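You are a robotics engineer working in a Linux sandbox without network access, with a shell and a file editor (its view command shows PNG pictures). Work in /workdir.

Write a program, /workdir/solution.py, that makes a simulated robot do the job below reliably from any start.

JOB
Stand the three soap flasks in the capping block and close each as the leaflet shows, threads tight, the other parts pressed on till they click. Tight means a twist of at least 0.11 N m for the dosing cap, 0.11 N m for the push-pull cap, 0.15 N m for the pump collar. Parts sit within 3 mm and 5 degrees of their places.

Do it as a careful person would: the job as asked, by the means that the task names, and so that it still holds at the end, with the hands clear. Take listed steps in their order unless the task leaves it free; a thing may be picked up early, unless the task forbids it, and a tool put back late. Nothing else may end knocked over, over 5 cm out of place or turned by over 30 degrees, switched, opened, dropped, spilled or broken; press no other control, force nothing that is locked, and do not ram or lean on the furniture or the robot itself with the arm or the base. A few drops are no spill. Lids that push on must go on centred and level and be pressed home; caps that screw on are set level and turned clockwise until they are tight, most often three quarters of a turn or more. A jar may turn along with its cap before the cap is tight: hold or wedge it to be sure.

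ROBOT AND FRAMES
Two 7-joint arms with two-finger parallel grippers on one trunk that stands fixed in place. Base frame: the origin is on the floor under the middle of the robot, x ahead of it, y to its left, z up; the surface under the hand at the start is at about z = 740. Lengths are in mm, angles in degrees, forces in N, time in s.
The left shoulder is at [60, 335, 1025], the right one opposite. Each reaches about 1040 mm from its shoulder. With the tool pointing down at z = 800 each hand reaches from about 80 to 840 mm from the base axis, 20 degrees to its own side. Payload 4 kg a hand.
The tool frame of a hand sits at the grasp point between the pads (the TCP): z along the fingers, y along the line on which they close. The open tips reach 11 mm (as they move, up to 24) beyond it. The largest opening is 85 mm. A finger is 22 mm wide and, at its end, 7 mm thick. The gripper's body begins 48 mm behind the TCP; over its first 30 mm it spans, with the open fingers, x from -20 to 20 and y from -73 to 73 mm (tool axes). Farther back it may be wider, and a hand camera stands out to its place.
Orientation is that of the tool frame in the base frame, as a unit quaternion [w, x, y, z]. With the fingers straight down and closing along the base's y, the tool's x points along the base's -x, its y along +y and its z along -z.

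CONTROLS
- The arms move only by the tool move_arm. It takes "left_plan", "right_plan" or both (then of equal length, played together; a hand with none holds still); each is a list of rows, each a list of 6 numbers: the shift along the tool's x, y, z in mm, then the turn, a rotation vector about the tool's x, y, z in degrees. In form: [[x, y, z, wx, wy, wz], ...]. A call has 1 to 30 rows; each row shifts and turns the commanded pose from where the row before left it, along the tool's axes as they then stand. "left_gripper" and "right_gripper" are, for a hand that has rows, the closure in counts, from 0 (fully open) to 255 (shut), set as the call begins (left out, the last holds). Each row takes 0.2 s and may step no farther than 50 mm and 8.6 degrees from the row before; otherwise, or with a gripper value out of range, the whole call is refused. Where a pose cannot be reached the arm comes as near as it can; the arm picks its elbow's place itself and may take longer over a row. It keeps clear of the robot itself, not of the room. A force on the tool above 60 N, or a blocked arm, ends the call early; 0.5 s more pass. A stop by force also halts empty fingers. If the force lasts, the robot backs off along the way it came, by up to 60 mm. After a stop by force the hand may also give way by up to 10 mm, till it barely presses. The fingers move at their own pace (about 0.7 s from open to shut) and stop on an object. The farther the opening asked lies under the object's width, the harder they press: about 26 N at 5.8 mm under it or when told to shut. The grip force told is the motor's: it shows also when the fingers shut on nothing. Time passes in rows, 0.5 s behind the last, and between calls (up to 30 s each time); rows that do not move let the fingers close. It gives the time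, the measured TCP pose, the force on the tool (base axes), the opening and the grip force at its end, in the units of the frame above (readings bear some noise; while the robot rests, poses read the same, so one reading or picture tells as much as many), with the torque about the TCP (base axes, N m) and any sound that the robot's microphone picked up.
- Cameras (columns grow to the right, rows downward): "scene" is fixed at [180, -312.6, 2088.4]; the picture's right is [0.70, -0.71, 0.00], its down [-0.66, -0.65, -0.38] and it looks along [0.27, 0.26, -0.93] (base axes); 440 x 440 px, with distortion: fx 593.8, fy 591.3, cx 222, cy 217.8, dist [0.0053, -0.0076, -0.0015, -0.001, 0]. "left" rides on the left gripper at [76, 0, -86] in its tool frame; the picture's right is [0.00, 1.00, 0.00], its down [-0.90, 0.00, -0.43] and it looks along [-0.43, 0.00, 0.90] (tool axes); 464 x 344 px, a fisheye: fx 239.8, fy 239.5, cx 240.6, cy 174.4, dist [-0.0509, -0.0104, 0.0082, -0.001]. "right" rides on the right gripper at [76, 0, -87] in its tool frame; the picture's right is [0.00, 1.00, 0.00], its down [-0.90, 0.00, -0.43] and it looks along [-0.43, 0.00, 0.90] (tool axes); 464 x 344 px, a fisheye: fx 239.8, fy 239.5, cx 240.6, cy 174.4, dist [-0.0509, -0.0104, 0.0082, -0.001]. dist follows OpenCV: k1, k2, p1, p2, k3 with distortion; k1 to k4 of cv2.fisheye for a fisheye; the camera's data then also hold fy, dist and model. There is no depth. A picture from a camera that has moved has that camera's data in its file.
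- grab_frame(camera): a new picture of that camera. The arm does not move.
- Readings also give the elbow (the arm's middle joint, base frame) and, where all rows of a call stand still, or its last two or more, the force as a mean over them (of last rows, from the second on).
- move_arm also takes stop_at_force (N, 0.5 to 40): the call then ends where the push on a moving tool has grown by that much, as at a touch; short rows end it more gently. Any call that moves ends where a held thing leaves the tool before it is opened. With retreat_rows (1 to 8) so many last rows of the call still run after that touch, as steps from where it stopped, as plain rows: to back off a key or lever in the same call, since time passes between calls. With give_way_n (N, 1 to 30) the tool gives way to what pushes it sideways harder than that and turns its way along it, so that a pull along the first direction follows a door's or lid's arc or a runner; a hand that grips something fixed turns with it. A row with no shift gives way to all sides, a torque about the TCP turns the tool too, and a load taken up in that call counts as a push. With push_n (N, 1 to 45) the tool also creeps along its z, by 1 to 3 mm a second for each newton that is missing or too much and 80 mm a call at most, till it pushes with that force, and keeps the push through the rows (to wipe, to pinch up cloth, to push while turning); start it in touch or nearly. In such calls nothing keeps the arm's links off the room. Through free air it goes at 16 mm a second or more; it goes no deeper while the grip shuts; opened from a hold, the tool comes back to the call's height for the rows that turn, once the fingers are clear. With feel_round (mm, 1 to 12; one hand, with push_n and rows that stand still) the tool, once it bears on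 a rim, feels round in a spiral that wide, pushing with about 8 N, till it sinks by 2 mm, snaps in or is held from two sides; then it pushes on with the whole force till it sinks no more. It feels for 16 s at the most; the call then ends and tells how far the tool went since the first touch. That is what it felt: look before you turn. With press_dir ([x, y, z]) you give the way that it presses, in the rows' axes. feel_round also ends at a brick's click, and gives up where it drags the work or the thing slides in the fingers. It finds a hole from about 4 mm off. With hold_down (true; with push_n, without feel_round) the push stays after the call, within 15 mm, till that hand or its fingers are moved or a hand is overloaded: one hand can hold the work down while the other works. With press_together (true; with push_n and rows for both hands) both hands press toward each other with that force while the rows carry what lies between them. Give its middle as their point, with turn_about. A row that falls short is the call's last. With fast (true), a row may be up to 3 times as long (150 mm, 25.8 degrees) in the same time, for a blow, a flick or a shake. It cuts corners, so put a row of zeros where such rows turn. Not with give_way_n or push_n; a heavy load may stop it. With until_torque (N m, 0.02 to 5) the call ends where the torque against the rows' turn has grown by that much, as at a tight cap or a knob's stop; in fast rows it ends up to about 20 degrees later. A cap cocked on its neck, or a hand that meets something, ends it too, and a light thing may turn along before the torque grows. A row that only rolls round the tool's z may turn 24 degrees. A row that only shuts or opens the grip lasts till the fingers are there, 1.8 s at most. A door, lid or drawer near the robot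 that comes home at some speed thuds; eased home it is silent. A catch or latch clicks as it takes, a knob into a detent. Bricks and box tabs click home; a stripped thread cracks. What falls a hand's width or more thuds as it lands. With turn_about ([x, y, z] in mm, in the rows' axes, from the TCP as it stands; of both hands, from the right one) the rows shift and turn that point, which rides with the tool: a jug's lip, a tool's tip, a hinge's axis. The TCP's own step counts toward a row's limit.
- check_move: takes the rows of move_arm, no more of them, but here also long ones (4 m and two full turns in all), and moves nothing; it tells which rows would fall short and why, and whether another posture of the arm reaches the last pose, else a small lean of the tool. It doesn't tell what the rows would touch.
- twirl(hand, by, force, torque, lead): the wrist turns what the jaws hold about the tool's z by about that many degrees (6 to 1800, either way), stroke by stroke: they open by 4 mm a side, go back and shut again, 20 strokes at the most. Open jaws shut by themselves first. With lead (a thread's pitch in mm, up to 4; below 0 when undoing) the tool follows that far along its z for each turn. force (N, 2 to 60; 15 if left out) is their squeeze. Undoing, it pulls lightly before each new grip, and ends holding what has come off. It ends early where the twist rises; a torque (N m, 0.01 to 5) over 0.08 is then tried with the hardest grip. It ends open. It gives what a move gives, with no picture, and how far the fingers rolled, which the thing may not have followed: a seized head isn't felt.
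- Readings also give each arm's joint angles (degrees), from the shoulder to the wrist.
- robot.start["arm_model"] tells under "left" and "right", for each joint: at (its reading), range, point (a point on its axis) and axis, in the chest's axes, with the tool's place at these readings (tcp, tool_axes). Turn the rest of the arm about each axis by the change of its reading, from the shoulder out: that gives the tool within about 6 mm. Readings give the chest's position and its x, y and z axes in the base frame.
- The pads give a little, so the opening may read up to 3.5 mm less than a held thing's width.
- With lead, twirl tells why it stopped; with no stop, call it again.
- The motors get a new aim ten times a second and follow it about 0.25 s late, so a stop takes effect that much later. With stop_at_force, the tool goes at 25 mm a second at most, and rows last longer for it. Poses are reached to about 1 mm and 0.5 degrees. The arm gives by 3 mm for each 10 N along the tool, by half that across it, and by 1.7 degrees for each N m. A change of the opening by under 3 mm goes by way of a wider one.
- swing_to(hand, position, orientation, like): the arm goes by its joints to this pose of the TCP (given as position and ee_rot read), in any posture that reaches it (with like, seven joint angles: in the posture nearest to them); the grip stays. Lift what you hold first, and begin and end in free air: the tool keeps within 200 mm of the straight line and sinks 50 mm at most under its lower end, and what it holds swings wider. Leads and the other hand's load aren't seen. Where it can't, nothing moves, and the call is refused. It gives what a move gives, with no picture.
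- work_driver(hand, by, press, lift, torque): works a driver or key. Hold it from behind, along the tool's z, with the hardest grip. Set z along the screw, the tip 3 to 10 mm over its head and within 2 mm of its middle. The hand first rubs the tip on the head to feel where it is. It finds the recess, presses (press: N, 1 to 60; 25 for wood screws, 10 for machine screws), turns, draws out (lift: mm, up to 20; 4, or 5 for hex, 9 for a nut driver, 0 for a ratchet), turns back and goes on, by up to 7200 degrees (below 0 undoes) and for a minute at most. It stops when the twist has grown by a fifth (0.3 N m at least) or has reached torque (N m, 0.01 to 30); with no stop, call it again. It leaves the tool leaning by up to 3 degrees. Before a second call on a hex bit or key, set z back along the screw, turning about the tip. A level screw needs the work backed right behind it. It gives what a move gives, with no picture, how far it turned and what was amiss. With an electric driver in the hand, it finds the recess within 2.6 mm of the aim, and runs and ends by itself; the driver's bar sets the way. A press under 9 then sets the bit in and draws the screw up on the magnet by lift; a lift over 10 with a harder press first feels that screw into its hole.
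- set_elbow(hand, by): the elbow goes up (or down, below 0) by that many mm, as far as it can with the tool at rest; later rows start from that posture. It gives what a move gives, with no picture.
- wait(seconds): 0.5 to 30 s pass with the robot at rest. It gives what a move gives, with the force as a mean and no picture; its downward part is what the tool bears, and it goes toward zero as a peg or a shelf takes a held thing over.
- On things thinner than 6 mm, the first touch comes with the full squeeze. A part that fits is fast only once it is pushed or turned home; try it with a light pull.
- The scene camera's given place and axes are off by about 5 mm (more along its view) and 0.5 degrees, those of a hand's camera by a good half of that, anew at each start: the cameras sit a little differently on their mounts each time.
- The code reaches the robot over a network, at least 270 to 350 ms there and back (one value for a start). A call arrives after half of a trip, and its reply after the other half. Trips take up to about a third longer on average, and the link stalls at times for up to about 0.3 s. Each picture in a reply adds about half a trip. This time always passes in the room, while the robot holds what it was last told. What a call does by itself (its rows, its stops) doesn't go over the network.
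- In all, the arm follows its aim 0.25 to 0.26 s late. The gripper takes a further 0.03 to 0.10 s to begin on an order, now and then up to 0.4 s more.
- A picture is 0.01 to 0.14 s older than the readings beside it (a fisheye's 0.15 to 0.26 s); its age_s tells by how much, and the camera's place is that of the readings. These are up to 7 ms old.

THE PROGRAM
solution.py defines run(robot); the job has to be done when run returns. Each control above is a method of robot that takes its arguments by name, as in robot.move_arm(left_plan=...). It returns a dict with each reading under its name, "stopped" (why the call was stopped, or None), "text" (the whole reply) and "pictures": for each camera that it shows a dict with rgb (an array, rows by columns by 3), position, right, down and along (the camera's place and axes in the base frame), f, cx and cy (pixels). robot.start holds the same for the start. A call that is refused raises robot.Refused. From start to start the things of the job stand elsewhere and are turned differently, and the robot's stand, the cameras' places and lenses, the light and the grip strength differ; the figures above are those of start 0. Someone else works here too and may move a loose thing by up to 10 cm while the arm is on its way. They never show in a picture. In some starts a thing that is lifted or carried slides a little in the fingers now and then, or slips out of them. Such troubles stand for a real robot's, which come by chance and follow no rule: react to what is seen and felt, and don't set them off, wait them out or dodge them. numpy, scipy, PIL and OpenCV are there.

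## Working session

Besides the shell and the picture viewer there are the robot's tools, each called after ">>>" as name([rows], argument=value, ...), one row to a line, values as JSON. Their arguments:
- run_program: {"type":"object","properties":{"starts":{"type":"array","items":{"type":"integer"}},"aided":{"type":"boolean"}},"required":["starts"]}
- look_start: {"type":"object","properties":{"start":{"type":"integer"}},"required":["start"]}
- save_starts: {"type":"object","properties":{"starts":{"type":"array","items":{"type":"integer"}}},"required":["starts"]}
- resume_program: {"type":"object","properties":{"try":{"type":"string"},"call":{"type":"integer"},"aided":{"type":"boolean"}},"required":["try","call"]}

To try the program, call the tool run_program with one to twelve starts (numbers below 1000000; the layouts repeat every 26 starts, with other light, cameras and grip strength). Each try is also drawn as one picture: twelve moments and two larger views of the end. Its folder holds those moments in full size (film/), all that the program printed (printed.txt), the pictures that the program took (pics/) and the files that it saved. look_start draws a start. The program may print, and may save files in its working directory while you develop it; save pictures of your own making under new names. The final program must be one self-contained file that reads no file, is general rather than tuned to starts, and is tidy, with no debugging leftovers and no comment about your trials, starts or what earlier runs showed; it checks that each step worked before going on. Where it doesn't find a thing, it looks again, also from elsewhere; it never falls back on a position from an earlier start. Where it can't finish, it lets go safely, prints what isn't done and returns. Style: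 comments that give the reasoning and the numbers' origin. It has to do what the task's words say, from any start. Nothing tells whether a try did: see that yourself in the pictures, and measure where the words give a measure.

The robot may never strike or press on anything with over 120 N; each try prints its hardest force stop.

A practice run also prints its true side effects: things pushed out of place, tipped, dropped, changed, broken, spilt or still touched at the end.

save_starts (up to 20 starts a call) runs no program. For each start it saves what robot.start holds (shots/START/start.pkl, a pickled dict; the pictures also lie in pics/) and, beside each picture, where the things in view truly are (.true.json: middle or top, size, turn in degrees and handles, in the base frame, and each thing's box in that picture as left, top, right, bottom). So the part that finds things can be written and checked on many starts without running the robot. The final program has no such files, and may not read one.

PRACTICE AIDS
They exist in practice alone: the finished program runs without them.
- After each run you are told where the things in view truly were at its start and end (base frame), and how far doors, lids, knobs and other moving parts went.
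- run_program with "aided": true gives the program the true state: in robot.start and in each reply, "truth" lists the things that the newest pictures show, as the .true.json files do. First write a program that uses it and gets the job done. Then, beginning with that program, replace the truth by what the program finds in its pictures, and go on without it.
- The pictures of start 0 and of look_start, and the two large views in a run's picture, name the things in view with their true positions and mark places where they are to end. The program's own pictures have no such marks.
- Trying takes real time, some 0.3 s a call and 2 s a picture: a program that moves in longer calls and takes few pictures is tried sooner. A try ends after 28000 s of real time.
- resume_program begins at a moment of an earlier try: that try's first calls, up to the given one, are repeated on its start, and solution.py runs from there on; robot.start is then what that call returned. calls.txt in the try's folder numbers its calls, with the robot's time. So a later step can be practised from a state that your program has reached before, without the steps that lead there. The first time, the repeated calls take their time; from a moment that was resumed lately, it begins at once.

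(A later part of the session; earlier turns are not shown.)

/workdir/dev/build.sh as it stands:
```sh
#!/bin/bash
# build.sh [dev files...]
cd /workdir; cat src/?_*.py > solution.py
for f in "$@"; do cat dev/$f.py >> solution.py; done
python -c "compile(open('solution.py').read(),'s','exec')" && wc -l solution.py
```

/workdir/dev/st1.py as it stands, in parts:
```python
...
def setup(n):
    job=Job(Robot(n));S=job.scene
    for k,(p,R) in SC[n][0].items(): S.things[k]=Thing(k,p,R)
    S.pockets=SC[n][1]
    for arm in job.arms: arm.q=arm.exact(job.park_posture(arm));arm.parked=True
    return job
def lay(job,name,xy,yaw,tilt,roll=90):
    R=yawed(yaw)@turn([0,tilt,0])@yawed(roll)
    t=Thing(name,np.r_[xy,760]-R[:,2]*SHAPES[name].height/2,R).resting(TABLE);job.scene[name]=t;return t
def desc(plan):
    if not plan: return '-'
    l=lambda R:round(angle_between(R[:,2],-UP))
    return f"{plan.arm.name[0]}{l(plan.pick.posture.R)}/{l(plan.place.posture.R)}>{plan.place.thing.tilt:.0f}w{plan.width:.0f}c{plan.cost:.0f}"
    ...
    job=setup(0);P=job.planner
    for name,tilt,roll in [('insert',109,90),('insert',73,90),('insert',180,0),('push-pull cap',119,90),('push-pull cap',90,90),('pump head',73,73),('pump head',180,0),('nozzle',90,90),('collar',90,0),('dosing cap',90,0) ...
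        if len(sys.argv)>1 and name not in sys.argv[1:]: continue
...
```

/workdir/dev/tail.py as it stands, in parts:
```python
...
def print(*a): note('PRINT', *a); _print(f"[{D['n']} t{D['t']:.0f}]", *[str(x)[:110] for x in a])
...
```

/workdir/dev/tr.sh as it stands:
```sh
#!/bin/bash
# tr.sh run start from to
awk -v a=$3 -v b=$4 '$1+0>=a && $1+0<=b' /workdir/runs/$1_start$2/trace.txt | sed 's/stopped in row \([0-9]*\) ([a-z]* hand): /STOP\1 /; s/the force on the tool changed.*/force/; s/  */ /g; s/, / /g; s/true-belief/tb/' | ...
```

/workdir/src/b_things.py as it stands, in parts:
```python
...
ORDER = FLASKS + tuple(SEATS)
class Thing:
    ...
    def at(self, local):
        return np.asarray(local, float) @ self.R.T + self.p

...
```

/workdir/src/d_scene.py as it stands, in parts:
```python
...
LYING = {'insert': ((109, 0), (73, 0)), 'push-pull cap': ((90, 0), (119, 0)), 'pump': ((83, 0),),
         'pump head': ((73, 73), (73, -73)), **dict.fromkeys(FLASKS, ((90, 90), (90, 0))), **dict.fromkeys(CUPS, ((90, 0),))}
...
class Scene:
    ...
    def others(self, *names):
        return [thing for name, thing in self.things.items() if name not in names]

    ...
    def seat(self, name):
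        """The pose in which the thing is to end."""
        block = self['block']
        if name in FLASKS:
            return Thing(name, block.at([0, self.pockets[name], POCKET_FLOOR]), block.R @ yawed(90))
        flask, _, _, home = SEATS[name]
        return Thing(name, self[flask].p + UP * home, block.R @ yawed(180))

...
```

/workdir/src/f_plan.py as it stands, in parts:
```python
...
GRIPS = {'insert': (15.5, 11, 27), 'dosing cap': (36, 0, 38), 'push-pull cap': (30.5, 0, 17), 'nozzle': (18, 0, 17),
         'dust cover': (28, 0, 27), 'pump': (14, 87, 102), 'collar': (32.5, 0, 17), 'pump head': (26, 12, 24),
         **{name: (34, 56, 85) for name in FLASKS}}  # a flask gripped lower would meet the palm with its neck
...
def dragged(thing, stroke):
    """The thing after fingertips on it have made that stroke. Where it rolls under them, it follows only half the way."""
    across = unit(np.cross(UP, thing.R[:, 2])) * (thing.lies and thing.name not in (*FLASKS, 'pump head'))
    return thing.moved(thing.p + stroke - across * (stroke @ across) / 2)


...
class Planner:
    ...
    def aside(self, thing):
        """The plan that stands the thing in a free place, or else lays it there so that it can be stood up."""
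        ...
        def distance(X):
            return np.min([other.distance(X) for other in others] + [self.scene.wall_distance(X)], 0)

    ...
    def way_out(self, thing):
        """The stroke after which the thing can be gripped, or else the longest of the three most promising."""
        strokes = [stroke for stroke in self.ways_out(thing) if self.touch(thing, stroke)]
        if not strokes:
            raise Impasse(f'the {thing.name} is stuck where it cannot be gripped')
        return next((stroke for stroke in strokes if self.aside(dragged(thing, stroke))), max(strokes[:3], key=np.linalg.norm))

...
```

```bash
cd /workdir; grep -A22 Traceback runs/042_start11/trace.txt | grep -v '^ *\^' | tail -14 | cut -c1-160; dev/tr.sh 042 4 531 540 170 | grep sweep; dev/tr.sh 042 4 582 590 170 | grep sweep; dev/tr.sh 042 21 152 160 200; cd dev; cat > t16.py <<'EOF'
"parts lying behind the filled block"
from st1 import *
from multiprocessing import Pool
def one(n):
    rng=np.random.default_rng(n);out=[]
    for name in ('insert','dosing cap','push-pull cap','nozzle','dust cover','collar'):
        job=setup(n);S=job.scene;P=job.planner
        for k in ORDER[:ORDER.index(name)]: S[k]=S.seat(k);S.mounted.append(k)
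        while 1:
            xy=rng.uniform([45,-110],[135,110]);t=lay(job,name,S['block'].at([*xy,0])[:2],rng.uniform(0,360),LYING[name][0][0],0)
            if min(o.distance(t.at(t.shape.points)).min() for o in S.others(name))>1: break
        t0=time.time();d=desc(P.aside(t))
        if d=='-':
            try: s=P.way_out(t);d='drag%d,%d'%tuple(s[:2])+('+' if P.aside(dragged(t,s)) else '?')
            except Trouble: d='STUCK'
        out.append(f"{n} {name} {xy.round()} {d} {time.time()-t0:.0f}s")
    return out
for r in Pool(2).imap(one,(2,21,4,25,5,11)): print('\n'.join(r),flush=True)
EOF
../dev/build.sh; timeout 550 python t16.py > /tmp/a.txt; cat /tmp/a.txt
```

```text
    ~~~~~~~~~~~~^^^^^^
  File "solution.py", line 2126, in recover
    self.search()
    ~~~~~~~~~~~^^
  File "solution.py", line 1705, in search
    moved = self.scene.refresh(views, self.handled)
  File "solution.py", line 863, in refresh
    self[name] = self.find(views, name)
                 ~~~~~~~~~^^^^^^^^^^^^^
  File "solution.py", line 839, in find
    return self.settle(views, name, self.spots(views, name))
           ~~~~~~~~~~~^^^^^^^^^^^^^^^^^^^^^^^^^^^^^^^^^^^^^^
  File "solution.py", line 829, in settle
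    fallen = self.fallen(views, name, upright.heart if name in PARTS else spots[0])
532 t1425 . sw r travel<sweep 0 [665.2 -43.0 964.6] e [-0.1 -0.5 0.4] F [-0.5 -0.4 1.1] Tz 0.0 w 0.1 16.4 
533 t1432 . mo r sweep<make_room 30 [717.8 -42.8 893.7] e [-0.7 -0.1 1.2] F [0.5 -0.3 0.7] Tz 0.01 w 0.1 16.5 
534 t1438 . mo r sweep<make_room 30 [749.7 -42.7 824.4] e [-1.9 0.1 0.2] F [0.1 0.2 0.2] Tz 0.03 w 0.1 16.6 
535 t1441 . mo r sweep<make_room 29 [730.0 -40.8 829.1] e [64.7 1.7 4.9] F [0.2 -0.1 1.2] Tz -0.02 w 0.1 16.2 STOP9 force
536 t1444 . mo r rise<sweep 7 [729.9 -41.3 963.0] e [-0.1 -0.5 -1.2] F [-0.2 -0.2 0.9] Tz -0.01 w 0.1 16.9 
583 t1563 . sw r travel<sweep 0 [667.4 -42.5 961.9] e [ 0.5 -0. -0.1] F [-0.5 -0.1 0.1] Tz 0.01 w 0.0 21.4 
584 t1570 . mo r sweep<make_room 30 [717.2 -43.0 886.5] e [ 0.6 -0.4 -1. ] F [0.2 -1.1 -0.5] Tz -0.02 w 0.0 21.6 
585 t1576 . mo r sweep<make_room 30 [736.9 -43.0 822.9] e [ 0.5 -0.3 0.9] F [1.2 0.2 1.2] Tz 0.0 w 0.0 22.1 
586 t1578 . mo r sweep<make_room 24 [725.2 -42.8 822.4] e [58.3 -0.3 0.4] F [0.4 0.1 3.1] Tz 0.0 w 0.0 22.0 STOP6 force
587 t1581 . mo r rise<sweep 7 [724.6 -41.5 960.0] e [-0.6 1.3 -2. ] F [-0.7 0.6 -1.3] Tz -0.01 w 0.0 21.9 
152 t435 . sw r travel<sight 0 [438.3 -237.7 829.8] e [ 0.1 -0.4 0. ] F [0.2 -0.1 -0.4] Tz -0.02 w 49.7 0.1 
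153 t435 LOOK sight dosing cap tb [ 0.2 0.1 -0. ] tool [ 0.1 -0.1 0. ] tilt 0 yaw 161.0 foot 740.0
153 t435 TRACK dosing cap match 0.84 ('err' array([ 0.9 -0.2 0. ]))
154 t437 . sw r take_hold<pick 0 [438.2 -237.8 814.5] e [-0.4 -0.4 -0.3] F [0.0 -0.3 0.7] Tz 0.0 w 49.7 0.1 
155 t440 . mo r take_hold<pick 11 [439.1 -237.5 770.8] e [ 0.5 -0.1 -0.6] F [0.5 -0.5 -0.7] Tz 0.0 w 49.7 0.1 
156 t441 . mo r set_opening<grip 1 [439.3 -237.5 770.9] e [ 0.7 -0.1 -0.5] F [0.6 0.1 0.5] Tz 0.01 w 34.8 32.1 
157 t442 . mo r rise<pick 3 [438.9 -236.3 828.2] e [ 0.3 1.1 -1.6] F [0.1 0.6 0.3] Tz -0.03 w 34.8 31.7 
158 t445 . sw r travel<set_on 0 [439.4 -236.4 940.6] e [ 0.5 -0.1 0.6] F [1.4 -0.6 -0.6] Tz 0.03 w 34.8 31.8 
159 t449 . sw r travel<set_on 0 [650.3 48.8 953.9] e [ -9.4 -35.1 7.1] F [-0.5 2.0 -0.6] Tz 0.0 w 0.0 25.8 thud thud thud stopped (right hand): the held thing left the tool; the commanded pose is now 
159 t449 PRINT dosing cap: the dosing cap slipped out of the fingers
160 t452 . sw r park<search 0 [399.5 -350.1 1070.2] e [-0.5 -0.1 0.2] F [0.5 0.0 0.1] Tz 0.0 w 0.0 25.5 
2172 solution.py
2 insert [ 69. -44.] drag28,7? 8s
2 dosing cap [ 62. -98.] drag8,-30+ 10s
2 push-pull cap [104.  14.] l23/18>90w30c29 1s
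2 nozzle [84. 37.] l0/0>90w18c13 1s
2 dust cover [102. 103.] l23/18>90w28c22 1s
2 collar [ 80. -69.] r42/40>90w32c56 2s
21 insert [115.  23.] r37/52>20w26c30 0s
21 dosing cap [ 83. -85.] drag-8,32? 8s
21 push-pull cap [106. -67.] r37/56>0w30c44 0s
21 nozzle [134. -64.] r15/0>90w18c17 0s
21 dust cover [108. -61.] r15/15>90w29c22 1s
21 collar [131. -35.] r30/0>90w18c18 1s
4 insert [130.   2.] l25/40>90w26c37 0s
4 dosing cap [117. -72.] l42/40>90w36c35 0s
4 push-pull cap [94. 88.] STUCK 2s
4 nozzle [84. 64.] STUCK 2s
4 dust cover [ 78. 103.] drag8,32+ 5s
4 collar [61. 24.] STUCK 2s
25 insert [  59. -110.] drag0,-40+ 3s
25 dosing cap [  78. -110.] drag-10,-38+ 6s
25 push-pull cap [65. 59.] drag19,5? 7s
25 nozzle [77. 63.] drag14,24+ 5s
25 dust cover [94. 21.] drag-7,27+ 4s
25 collar [ 70. -19.] drag26,0? 5s
5 insert [117.  68.] l19/0>90w26c26 0s
5 dosing cap [ 71. -98.] drag-9,-34+ 6s
5 push-pull cap [  82. -100.] drag-5,-21+ 5s
5 nozzle [135.  34.] STUCK 2s
5 dust cover [ 84. 104.] l0/15>90w29c20 1s
5 collar [121. -24.] l18/18>90w32c23 1s
11 insert [57. -0.] STUCK 4s
11 dosing cap [101. -29.] r0/0>90w36c14 1s
11 push-pull cap [105. -49.] r0/0>90w30c13 0s
11 nozzle [116.  37.] l18/18>90w18c25 1s
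11 dust cover [119.  11.] l18/18>90w28c25 0s
11 collar [63. 12.] STUCK 5s
```

```bash
cd /workdir; ls; wc -l src/*; grep -n "views\[0\]" src/*.py
```

```text
dev
pics
runs
shots
solution.py
src
start0
    64 src/a_head.py
   159 src/b_things.py
   341 src/c_vision.py
   366 src/d_scene.py
   237 src/e_arm.py
   435 src/f_plan.py
   570 src/g_job.py
  2172 total
src/d_scene.py:238:        if len(guesses) > 3 and np.linalg.norm(views[0].given_p - spot) > 260:
```

```bash
cd /workdir; cat src/d_scene.py
```

```text
# ---------------------------------------------------------------- finding the things

# From the block, which is bolted to the bench, to the walls on both sides and behind it and to the bench's front edge.
SIDE_WALL, BACK_WALL, FRONT_EDGE = 600, 480, 390
# Spreads for fit.
SHIFTING, TURNING, LEANING, ANY_WAY = (15, 15, 0, 0, 0, 0), (15, 15, 0, 0, 0, 30), (5, 5, 0, 12, 12, 20), (15, 15, 15, 20, 20, 20)
# How a thing rests on its side, as (tilt, turn about its axis); this follows from its profile.
LYING = {'insert': ((109, 0), (73, 0)), 'push-pull cap': ((90, 0), (119, 0)), 'pump': ((83, 0),),
         'pump head': ((73, 73), (73, -73)), **dict.fromkeys(FLASKS, ((90, 90), (90, 0))), **dict.fromkeys(CUPS, ((90, 0),))}
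# A thing matches its outline by 0.5 to 0.9, in deep shade by 0.3; a place without it by less than that.
SEEN, FOUND = 0.35, 0.25


def best_of(things):
    return max(things, key=lambda thing: thing.match)


def nearest(views, thing, count=6):
    """The closest of the views that have the thing in sight."""
    seeing = [view for view in views if view.sample(view.clear, thing.middle)[1]]
    return sorted(seeing, key=lambda view: np.linalg.norm(view.given_p - thing.middle))[:count]


class Scene:
    """What is known of the bench: every thing's last seen pose."""

    def __init__(self):
        self.things = {}
        self.pockets = {}  # flask name -> offset of its pocket along the block
        self.mounted = []  # names of the things that are on their seats
        self.set_down = set()  # names of the things that are known only from where the hand let them go
        self.ruled_out = []  # lost things, posed where a close look did not show them

    def __getitem__(self, name):
        return self.things[name]

    def __setitem__(self, name, thing):
        self.things[name] = thing

    def others(self, *names):
        return [thing for name, thing in self.things.items() if name not in names]

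    def screens(self, thing):
        """Things near enough to hide a part of this one. The board only ever lies under it."""
        return [other for other in self.others(thing.name, 'board') if other.distance(thing.middle) < 150]

    def floor(self, xy):
        """Height of what a small thing would stand on at this place."""
        heights = np.arange(TABLE + 40, TABLE, -0.5)
        column = np.c_[np.tile(xy[:2], (len(heights), 1)), heights]
        solid = np.min([self[name].distance(column) for name in ('block', 'board')], 0) <= 0
        return heights[solid].max() if solid.any() else TABLE

    def floors(self, spot, radius):
        """The heights of all that lies within the radius round the spot."""
        return sorted({self.floor(spot + yawed(a) @ [r, 0, 0]) for r, a in [(0, 0), *product([radius], range(0, 360, 45))]})

    def top_under(self, thing):
        """Height of the highest thing that this one is in or over."""
        column = np.linspace(np.r_[thing.middle[:2], TABLE], thing.middle, 30)
        return max([TABLE] + [other.top for other in self.others(thing.name, 'leaflet')
                              if other.distance(column).min() < thing.shape.radius])

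    def wall_distance(self, X):
        x, y, _ = self['block'].p
        return np.minimum(SIDE_WALL - np.abs(X[..., 1] - y), BACK_WALL - (X[..., 0] - x))

    def copy(self, *without):
        scene = Scene()
        scene.things = {thing.name: thing for thing in self.others(*without)}
        scene.pockets, scene.mounted = self.pockets, list(self.mounted)
        return scene

    def loose(self):
        return [self[name] for name in FLASKS + PARTS if name in self.things and name not in self.mounted]

    def seat(self, name):
        """The pose in which the thing is to end."""
        block = self['block']
        if name in FLASKS:
            return Thing(name, block.at([0, self.pockets[name], POCKET_FLOOR]), block.R @ yawed(90))
        flask, _, _, home = SEATS[name]
        return Thing(name, self[flask].p + UP * home, block.R @ yawed(180))

    @property
    def next(self):
        return next((name for name in ORDER if name not in self.mounted), None)

    def on_seat(self, name):
        """Whether the thing is on its seat, if perhaps not yet pressed or screwed down."""
        off = self[name].p - self.seat(name).p
        return name == self.next and self[name].tilt < 4 and np.hypot(*off[:2]) < 4 and -3 < off[2] < 13

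    def perches(self, name):
        """The thing's seat and, for a part, its poses on top of the other flasks."""
        seat = self.seat(name)
        wrong = [self[flask] for flask in FLASKS if name in PARTS and flask != SEATS[name][0]]
        return [seat] + [seat.moved(np.r_[flask.p[:2], max(self[other].top for other in self.stack(flask))]) for flask in wrong]

    def perch(self, name):
        """The one of those poses that the part has come to rest at, however askew, or None."""
        part = self[name]
        perches = self.perches(name) if name in SEATS and part.top > TABLE + 120 else []
        return next((perch for perch in perches if np.linalg.norm(part.middle - perch.middle) < 25), None)

    def between_flasks(self, part):
        """Whether the part is on top of the block between two pockets."""
        x, y, z = self['block'].local(part.middle)
        return abs(x) < 40 and abs(abs(y) - PITCH / 2) < 20 and z > self['block'].shape.height

    def entry(self, name):
        """How far over its seat the thing has to be to clear all that is under it."""
        seat = self.seat(name)
        under = [self[other] for other in self.stack(seat)[1:]] + [self['block']]
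        return max(thing.p[2] + thing.shape.height for thing in under) - seat.p[2]

    def stack(self, thing):
        """Names of the thing and of all that is mounted on the same axis."""
        return [thing.name] + [name for name in self.mounted if np.linalg.norm((self[name].p - thing.p)[:2]) < 20]

    def gap(self, X, radius, skip=()):
        """The least distance between these spheres and the room or the things, but for those to skip."""
        # Heights are known well and fingers have to come close to the bench, so those gaps count fourfold.
        under = X[:, 2] - radius
        gaps = [4 * (under.min() - TABLE), np.min(self.wall_distance(X) - radius) - 8]
        for thing in self.others(*skip):
            x, y, z = thing.middle
            size = thing.shape.radius + thing.shape.height / 2 + 35
            near = np.flatnonzero(under < z + (size if thing.R[2, 2] < 0.99 else thing.shape.height / 2 + 35))
            near = near[np.hypot(X[near, 0] - x, X[near, 1] - y) < size + radius[near]]
            if len(near):
                gap = np.min(thing.distance(X[near]) - radius[near])
                gaps.append(4 * gap if thing.name == 'board' else gap - 10 * (thing.name == 'leaflet'))
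        return min(gaps)

    def aimed(self, views, thing):
        """A pump head that stands, turned to where the views show its spout. Any other thing comes back as it is.

        The spout adds too little to the outline, so it is sought as a white line between darker flanks.
        """
        if thing.name != 'pump head' or thing.lies:
            return thing
        yaws = np.arange(-180, 180, 3)
        lines = np.array([[[r, y, 19.5] for r in range(17, 31, 2)] for y in (0, -6.5, 6.5)])
        X = thing.at([lines @ yawed(yaw).T for yaw in yaws])
        total, count = 0.0, 0.3
        for view in views:
            like, ok = view.sample(view.likeness('white'), X)
            ok = np.all(ok & ~view.sample(view.covered_by(self['leaflet']), X)[0], 1)
            total, count = total + np.mean((like[:, 0] - like[:, 1:].max(1)) * ok, 1), count + ok.mean(1)
        ridge = sum(np.roll(total / count, shift) for shift in (-1, 0, 1)) / 3
        # A spout scores about 0.7, the stem or a pale neighbour 0.25 at most.
        return thing.moved(R=thing.R @ yawed(yaws[np.argmax(ridge)])) if ridge.max() > SEEN else thing

    def track(self, name, views):
        """The thing as these views show it near its last pose, or None if it is not there."""
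        was = self[name]
        # How a round thing is turned does not show while it stands, nor in a single view how a flask is.
        shows_turn = was.tilt > 4 or name == 'pump head' or (name in FLASKS and len(views) > 1)
        now = fit(self.aimed(views, was), views, TURNING if shows_turn else SHIFTING, self.screens(was), (3, 1.5, 0))
        near = np.linalg.norm(now.middle - was.middle) < 7 and np.linalg.norm(turn_vector(now.R @ was.R.T)) < 20
        return now if now.match > SEEN and near else None

    def vanished(self, view):
        """The loose things whose places lie near and in plain sight, yet show nothing of them."""
        outlines = [(thing, Outline(view, thing, 2, self.others(thing.name, 'board'))) for thing in self.loose()
                    if np.linalg.norm(thing.middle - view.given_p) < 450]
        return [thing for thing, outline in outlines if outline.usable and outline.share > 0.7 and outline.match(thing) < 0.05]

    def find_slab(self, views, name, votes):
        half_x, half_y, _ = SHAPES[name].bounds[1]
        _, xy, yaw = max((peaks(slab_score(votes, half_x, half_y, yaw), 1, 0)[0] + (yaw,) for yaw in range(-90, 90, 6)),
                         key=lambda found: found[0])
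        return fit(Thing(name, [*xy, TABLE], yawed(yaw)), views, TURNING, softness=(4, 2))

    def find_block(self, views):
        """The block, turned so that its labels face along its own -x, and the label of each pocket."""
        block = self.find_slab(views, 'block', vote(views, 'block', TABLE + 20))
        readings = []
        for side in (block, block.moved(R=block.R @ yawed(180))):
            facing = [view for view in views if side.local(view.pose()[0])[0] < -80]
            score = np.zeros((3, 3))
            for view in facing:
                for i, name in enumerate(FLASKS):
                    for j in range(3):
                        patch = side.at([[-34, (j - 1) * PITCH + y, z] for y in (-15, -5, 5, 15) for z in (14, 18, 22)])
                        like, ok = view.sample(view.likeness(SHAPES[name].colour), patch)
                        score[i, j] += np.mean(like * ok)
            order = max(permutations(range(3)), key=lambda order: score[range(3), order].sum())
            readings.append((score[range(3), order].sum(), side, order))
        strength, side, order = max(readings, key=lambda reading: reading[0])
        side.match = block.match if strength > 1 else 0.0
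        self.pockets = {name: (j - 1) * PITCH for name, j in zip(FLASKS, order)}
        return side

    def find_board(self, views):
        """The board is nearly square; the black tube and ring on it tell how it is turned."""
        votes = vote(views, 'wood', TABLE + 8) * (self['block'].distance(bench_plane(TABLE + 8)) > 20)
        board = self.find_slab(views, 'board', votes.astype(np.float32))

        def blackness(guess):
            tube = guess.at(np.array(ON_BOARD['tube']) + np.outer([10, 30, 50, 70], UP))
            return sum(np.sum(np.multiply(*view.sample(view.likeness('black'), tube))) for view in views)

        board = max((board.moved(R=board.R @ yawed(a)) for a in (0, 90, 180, 270)), key=blackness)
        return fit(board, views, TURNING, softness=(2, 0))

    def find_leaflet(self, views):
        """A bright sheet that rises from the bench, with bare bench before its foot."""
        votes = vote(views, 'paper', TABLE + 10)
        _, xy, yaw = max((peaks(slab_score(votes, 30, 210, yaw, shift=40, behind=False), 1, 0)[0] + (yaw,)
                          for yaw in range(-24, 25, 4)), key=lambda found: found[0])
        return fit(Thing('leaflet', [*xy, TABLE], yawed(yaw)), views, TURNING, softness=(6, 3))

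    def spots(self, views, name):
        """The places where the views agree best on a patch of the thing's colour and size."""
        shape = SHAPES[name]
        z, size = TABLE + 5 + 0.6 * min(shape.height, 40), 2.5 if name in FLASKS else 1
        tall = [other for other in self.others(name) if other.name in (*FLASKS, 'pump')]
        votes, plane = vote(views, shape.colour, z, self['leaflet'], tall), bench_plane(z)
        score = cv2.GaussianBlur(votes, (0, 0), 1.3 * size) - cv2.GaussianBlur(votes, (0, 0), 6 * size)
        # The walls, and the floor beyond the bench, may have any colour.
        score[(self.wall_distance(plane) < 12) | (plane[..., 0] < self['block'].p[0] - FRONT_EDGE + 30)] = -1
        for other in self.others(name, 'board') + self.ruled_out:
            # The black ring and tube look like the collar and the block's labels like the flasks: a wide berth for those.
            alike = other.shape.colour == shape.colour or (other.name == 'block' and name in FLASKS)
            score[other.distance(plane - UP * 10 * (other.name == 'ring')) < (10 if alike else 4)] = -1
        found = peaks(score, 3, 25 * size)
        return [np.r_[xy, z] for strength, xy in found if strength >= 0.4 * found[0][0]] or [np.r_[found[0][1], z]]

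    def best_fit(self, views, name, spot, attitudes):
        """The best fit that starts from one of the attitudes, resting on anything that lies under the spot."""
        guesses = [Thing(name, 2 * spot - Thing(name, spot, R).heart, R).resting(floor)
                   for floor in self.floors(spot, SHAPES[name].girth) for R in attitudes]
        views, screens = nearest(views, guesses[0]), self.screens(guesses[0])
        # Fitting is slow, so distant views, which cannot tell much anyway, get only the most promising guesses.
        if len(guesses) > 3 and np.linalg.norm(views[0].given_p - spot) > 260:
            guesses = sorted((judged(guess, views[:3], screens, 3) for guess in guesses), key=lambda guess: guess.match)[-3:]
        rough = best_of([fit(guess, views, TURNING, screens, (3, 1.5)) for guess in guesses])
        return fit(self.aimed(views, rough), views, TURNING, screens, (1.5, 0))

    def standing(self, views, name, spot):
        thing = self.best_fit(views, name, spot, [self['block'].R])  # square to the block, so that a grasp can be too
        if name in FLASKS:
            thing = self.best_fit(views, name, thing.heart, [yawed(yaw) for yaw in range(0, 180, 30)])
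        return thing

    def fallen(self, views, name, spot):
        """The best fit on its side or on its head. A cup's outline does not tell its ends apart."""
        yaws = range(0, 180 if name in CUPS else 360, 30)
        attitudes = [yawed(yaw) @ turn([0, tilt, 0]) @ yawed(roll) for yaw in yaws for tilt, roll in LYING[name]]
        fits = [self.best_fit(views, name, spot, attitudes)]
        if name not in PARTS:  # a long thing fits passably end for end too, and a fit cannot turn that far
            fits.append(self.best_fit(views, name, fits[0].heart, [yawed(180) @ fits[0].R]))
        if name in ('insert', 'dust cover', 'pump head'):  # these look different on their heads
            fits.append(self.best_fit(views, name, spot, [DOWN]))
        return best_of(fits)

    def settle(self, views, name, spots):
        """The thing's pose at the best of these spots. Standing is likelier, so lying has to fit clearly better."""
        if name == 'pump':
            return best_of([self.fallen(views, name, spot) for spot in spots])
        upright, spot = max(((self.standing(views, name, spot), spot) for spot in spots), key=lambda pair: pair[0].match)
        fallen = self.fallen(views, name, upright.heart if name in PARTS else spots[0])
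        return fallen if fallen.match > upright.match + 0.06 else upright

    def find(self, views, name):
        """The thing's likeliest pose anywhere on the bench."""
        if name == 'pump':
            holder = Thing(name, self['tube'].p + 3 * UP)
            if judged(holder, nearest(views, holder), self.screens(holder), 2).match > 0.15:
                holder.match = 1.0  # its place is known from the board, so a faint sight of it is enough
                return holder
        return self.settle(views, name, self.spots(views, name))

    def survey(self, views):
        self['block'] = self.find_block(views)
        self['leaflet'] = self.find_leaflet(views)
        self.set_board(self.find_board(views))
        for name in FLASKS + PARTS:
            self[name] = best_of([self.standing(views, name, spot) for spot in self.spots(views, name)])
        marks = [thing for thing in self.others('leaflet', *ON_BOARD) if thing.match > 0.2]
        calibrate(marks, views, (2.5, 1.5, 0), self.others())
        self.set_board(self['board'])
        for name in ORDER:
            self[name] = self.find(views, name)
        marks = [thing for thing in self.others('leaflet', 'pump', *ON_BOARD) if thing.tilt < 1]
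        calibrate(marks, views, (0, 0), self.others())
        self.set_board(self['board'])

    def refresh(self, views, suspect):
        """Check every loose thing and find those anew that are gone, and the suspect. Returns their names."""
        names = [name for name in ORDER if name not in self.mounted]
        gone = [name for name in names if name == suspect or not self.track(name, nearest(views, self[name]))]
        for name in gone:
            del self.things[name]
        for name in gone:
            self[name] = self.find(views, name)
        for perch in self.perches(self.next) if self.next in gone else []:  # it may have fallen on to one
            there = fit(self.aimed(views, perch), nearest(views, perch), (0, 0, 4, 0, 0, 30), self.screens(perch))
            if there.match > max(self[self.next].match, SEEN):
                self[self.next] = there
        self.set_down -= set(names)
        return gone

    def may_lean(self, thing):
        """Whether it is at a neighbour, or at a step that is low enough to prop it up."""
        reach = thing.shape.girth + 1
        return (np.any(np.diff(self.floors(thing.middle, reach)) < 2 * reach)
                or any(other.distance(thing.middle) < reach for other in self.others(thing.name, 'board', 'block')))

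    def doubtful(self, thing):
        """Whether distant views are not enough to tell how the thing rests."""
        return thing.tilt > 1 or (thing.name != 'pump' and (thing.match < 0.5 or self.may_lean(thing)))

    def refine(self, name, views):
        """Tell from close views how the thing rests."""
        if self.perch(name):
            self[name] = self.perched(views, self.perch(name))
            return
        thing = self.settle(views, name, [self[name].heart])
        screens, askew, margin = self.screens(thing), thing, 0.03
        if name not in PARTS:
            # A long thing may be propped on an edge or jammed in a pocket. A fit this free gains a little anyway.
            starts = [thing] + [thing.nudged(np.r_[0, 0, 0, 180 * UP])] * thing.lies
            askew, margin = best_of([fit(start, views, ANY_WAY, screens, (6, 3, 1.5, 0)) for start in starts]), 0.08
        elif self.may_lean(thing):
            askew = fit(thing, views, LEANING, screens, (3, 1.5, 0), self.floors(thing.middle, thing.shape.girth + 1)[0])
        if askew.match > thing.match + margin and angle_between(askew.R[:, 2], thing.R[:, 2]) > 6:
            thing = askew
        if self['leaflet'].distance(thing.middle) < 3:  # what the outline has caught is the leaflet's margin or a drawing
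            thing.match = 0.0
        self[name] = self.right_way_round(views, thing) if name in CUPS else thing

    def perched(self, views, perch):
        """The pose of a part on top of a flask: level, unless it fits clearly better askew."""
        screens = self.screens(perch)
        level = fit(self.aimed(views, perch.moved(perch.p + 3 * UP)), views, (2, 2, 6, 0, 0, 30), screens, (3, 1.5, 0))
        sides = [yawed(angle)[:, 0] for angle in range(0, 360, 30)]
        guesses = [level.nudged(np.r_[tilt * (side + 0.5 * UP) / 6, tilt * np.cross(UP, side)]) for side in sides for tilt in (20, 45)]
        guesses = sorted((judged(guess, views, screens, 2) for guess in guesses), key=lambda guess: guess.match)[-4:]
        askew = best_of([fit(guess, views, (8, 8, 8, 20, 20, 20), screens, (2, 1, 0)) for guess in guesses])
        return askew if askew.match > level.match + 0.06 and askew.tilt > 10 else level

    def right_way_round(self, views, cup):
        """The cup with its axis running from its open end to its closed one."""
        inner, outer, limit = CUPS[cup.name]
        hollow = 0.0  # evidence that the end taken for the closed one is the open one
        for view in views:
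            facing = unit(view.given_p - cup.middle) @ cup.R[:, 2]
            face = cup.at(rings(*[(cup.shape.height * (facing > 0), r) for r in np.linspace(inner, outer, 8)]))
            rgb, ok = view.sample(view.rgb / view.camera.cast + 8, face)  # the 8 keeps dark grain from counting
            lines = np.linspace(face[-24:], view.given_p, 40)[1:]
            if abs(facing) > 0.4 and ok.all() and all(other.distance(lines).min() > 0 for other in self.screens(cup)):
                low, high = np.percentile(np.log([rgb.max(1), rgb.min(1) / rgb.max(1)]), [10, 90], axis=1)
                hollow += np.sign(facing) * np.log(np.sum(high - low) / limit + 0.01)
        flipped = cup.nudged(np.r_[0, 0, 0, 180 * cup.R[:, 0]])
        flipped.match = cup.match
        return flipped if hollow > 0 else cup

    def set_board(self, board):
        self['board'] = board
        for name, place in ON_BOARD.items():
            self[name] = Thing(name, board.at(place))
```

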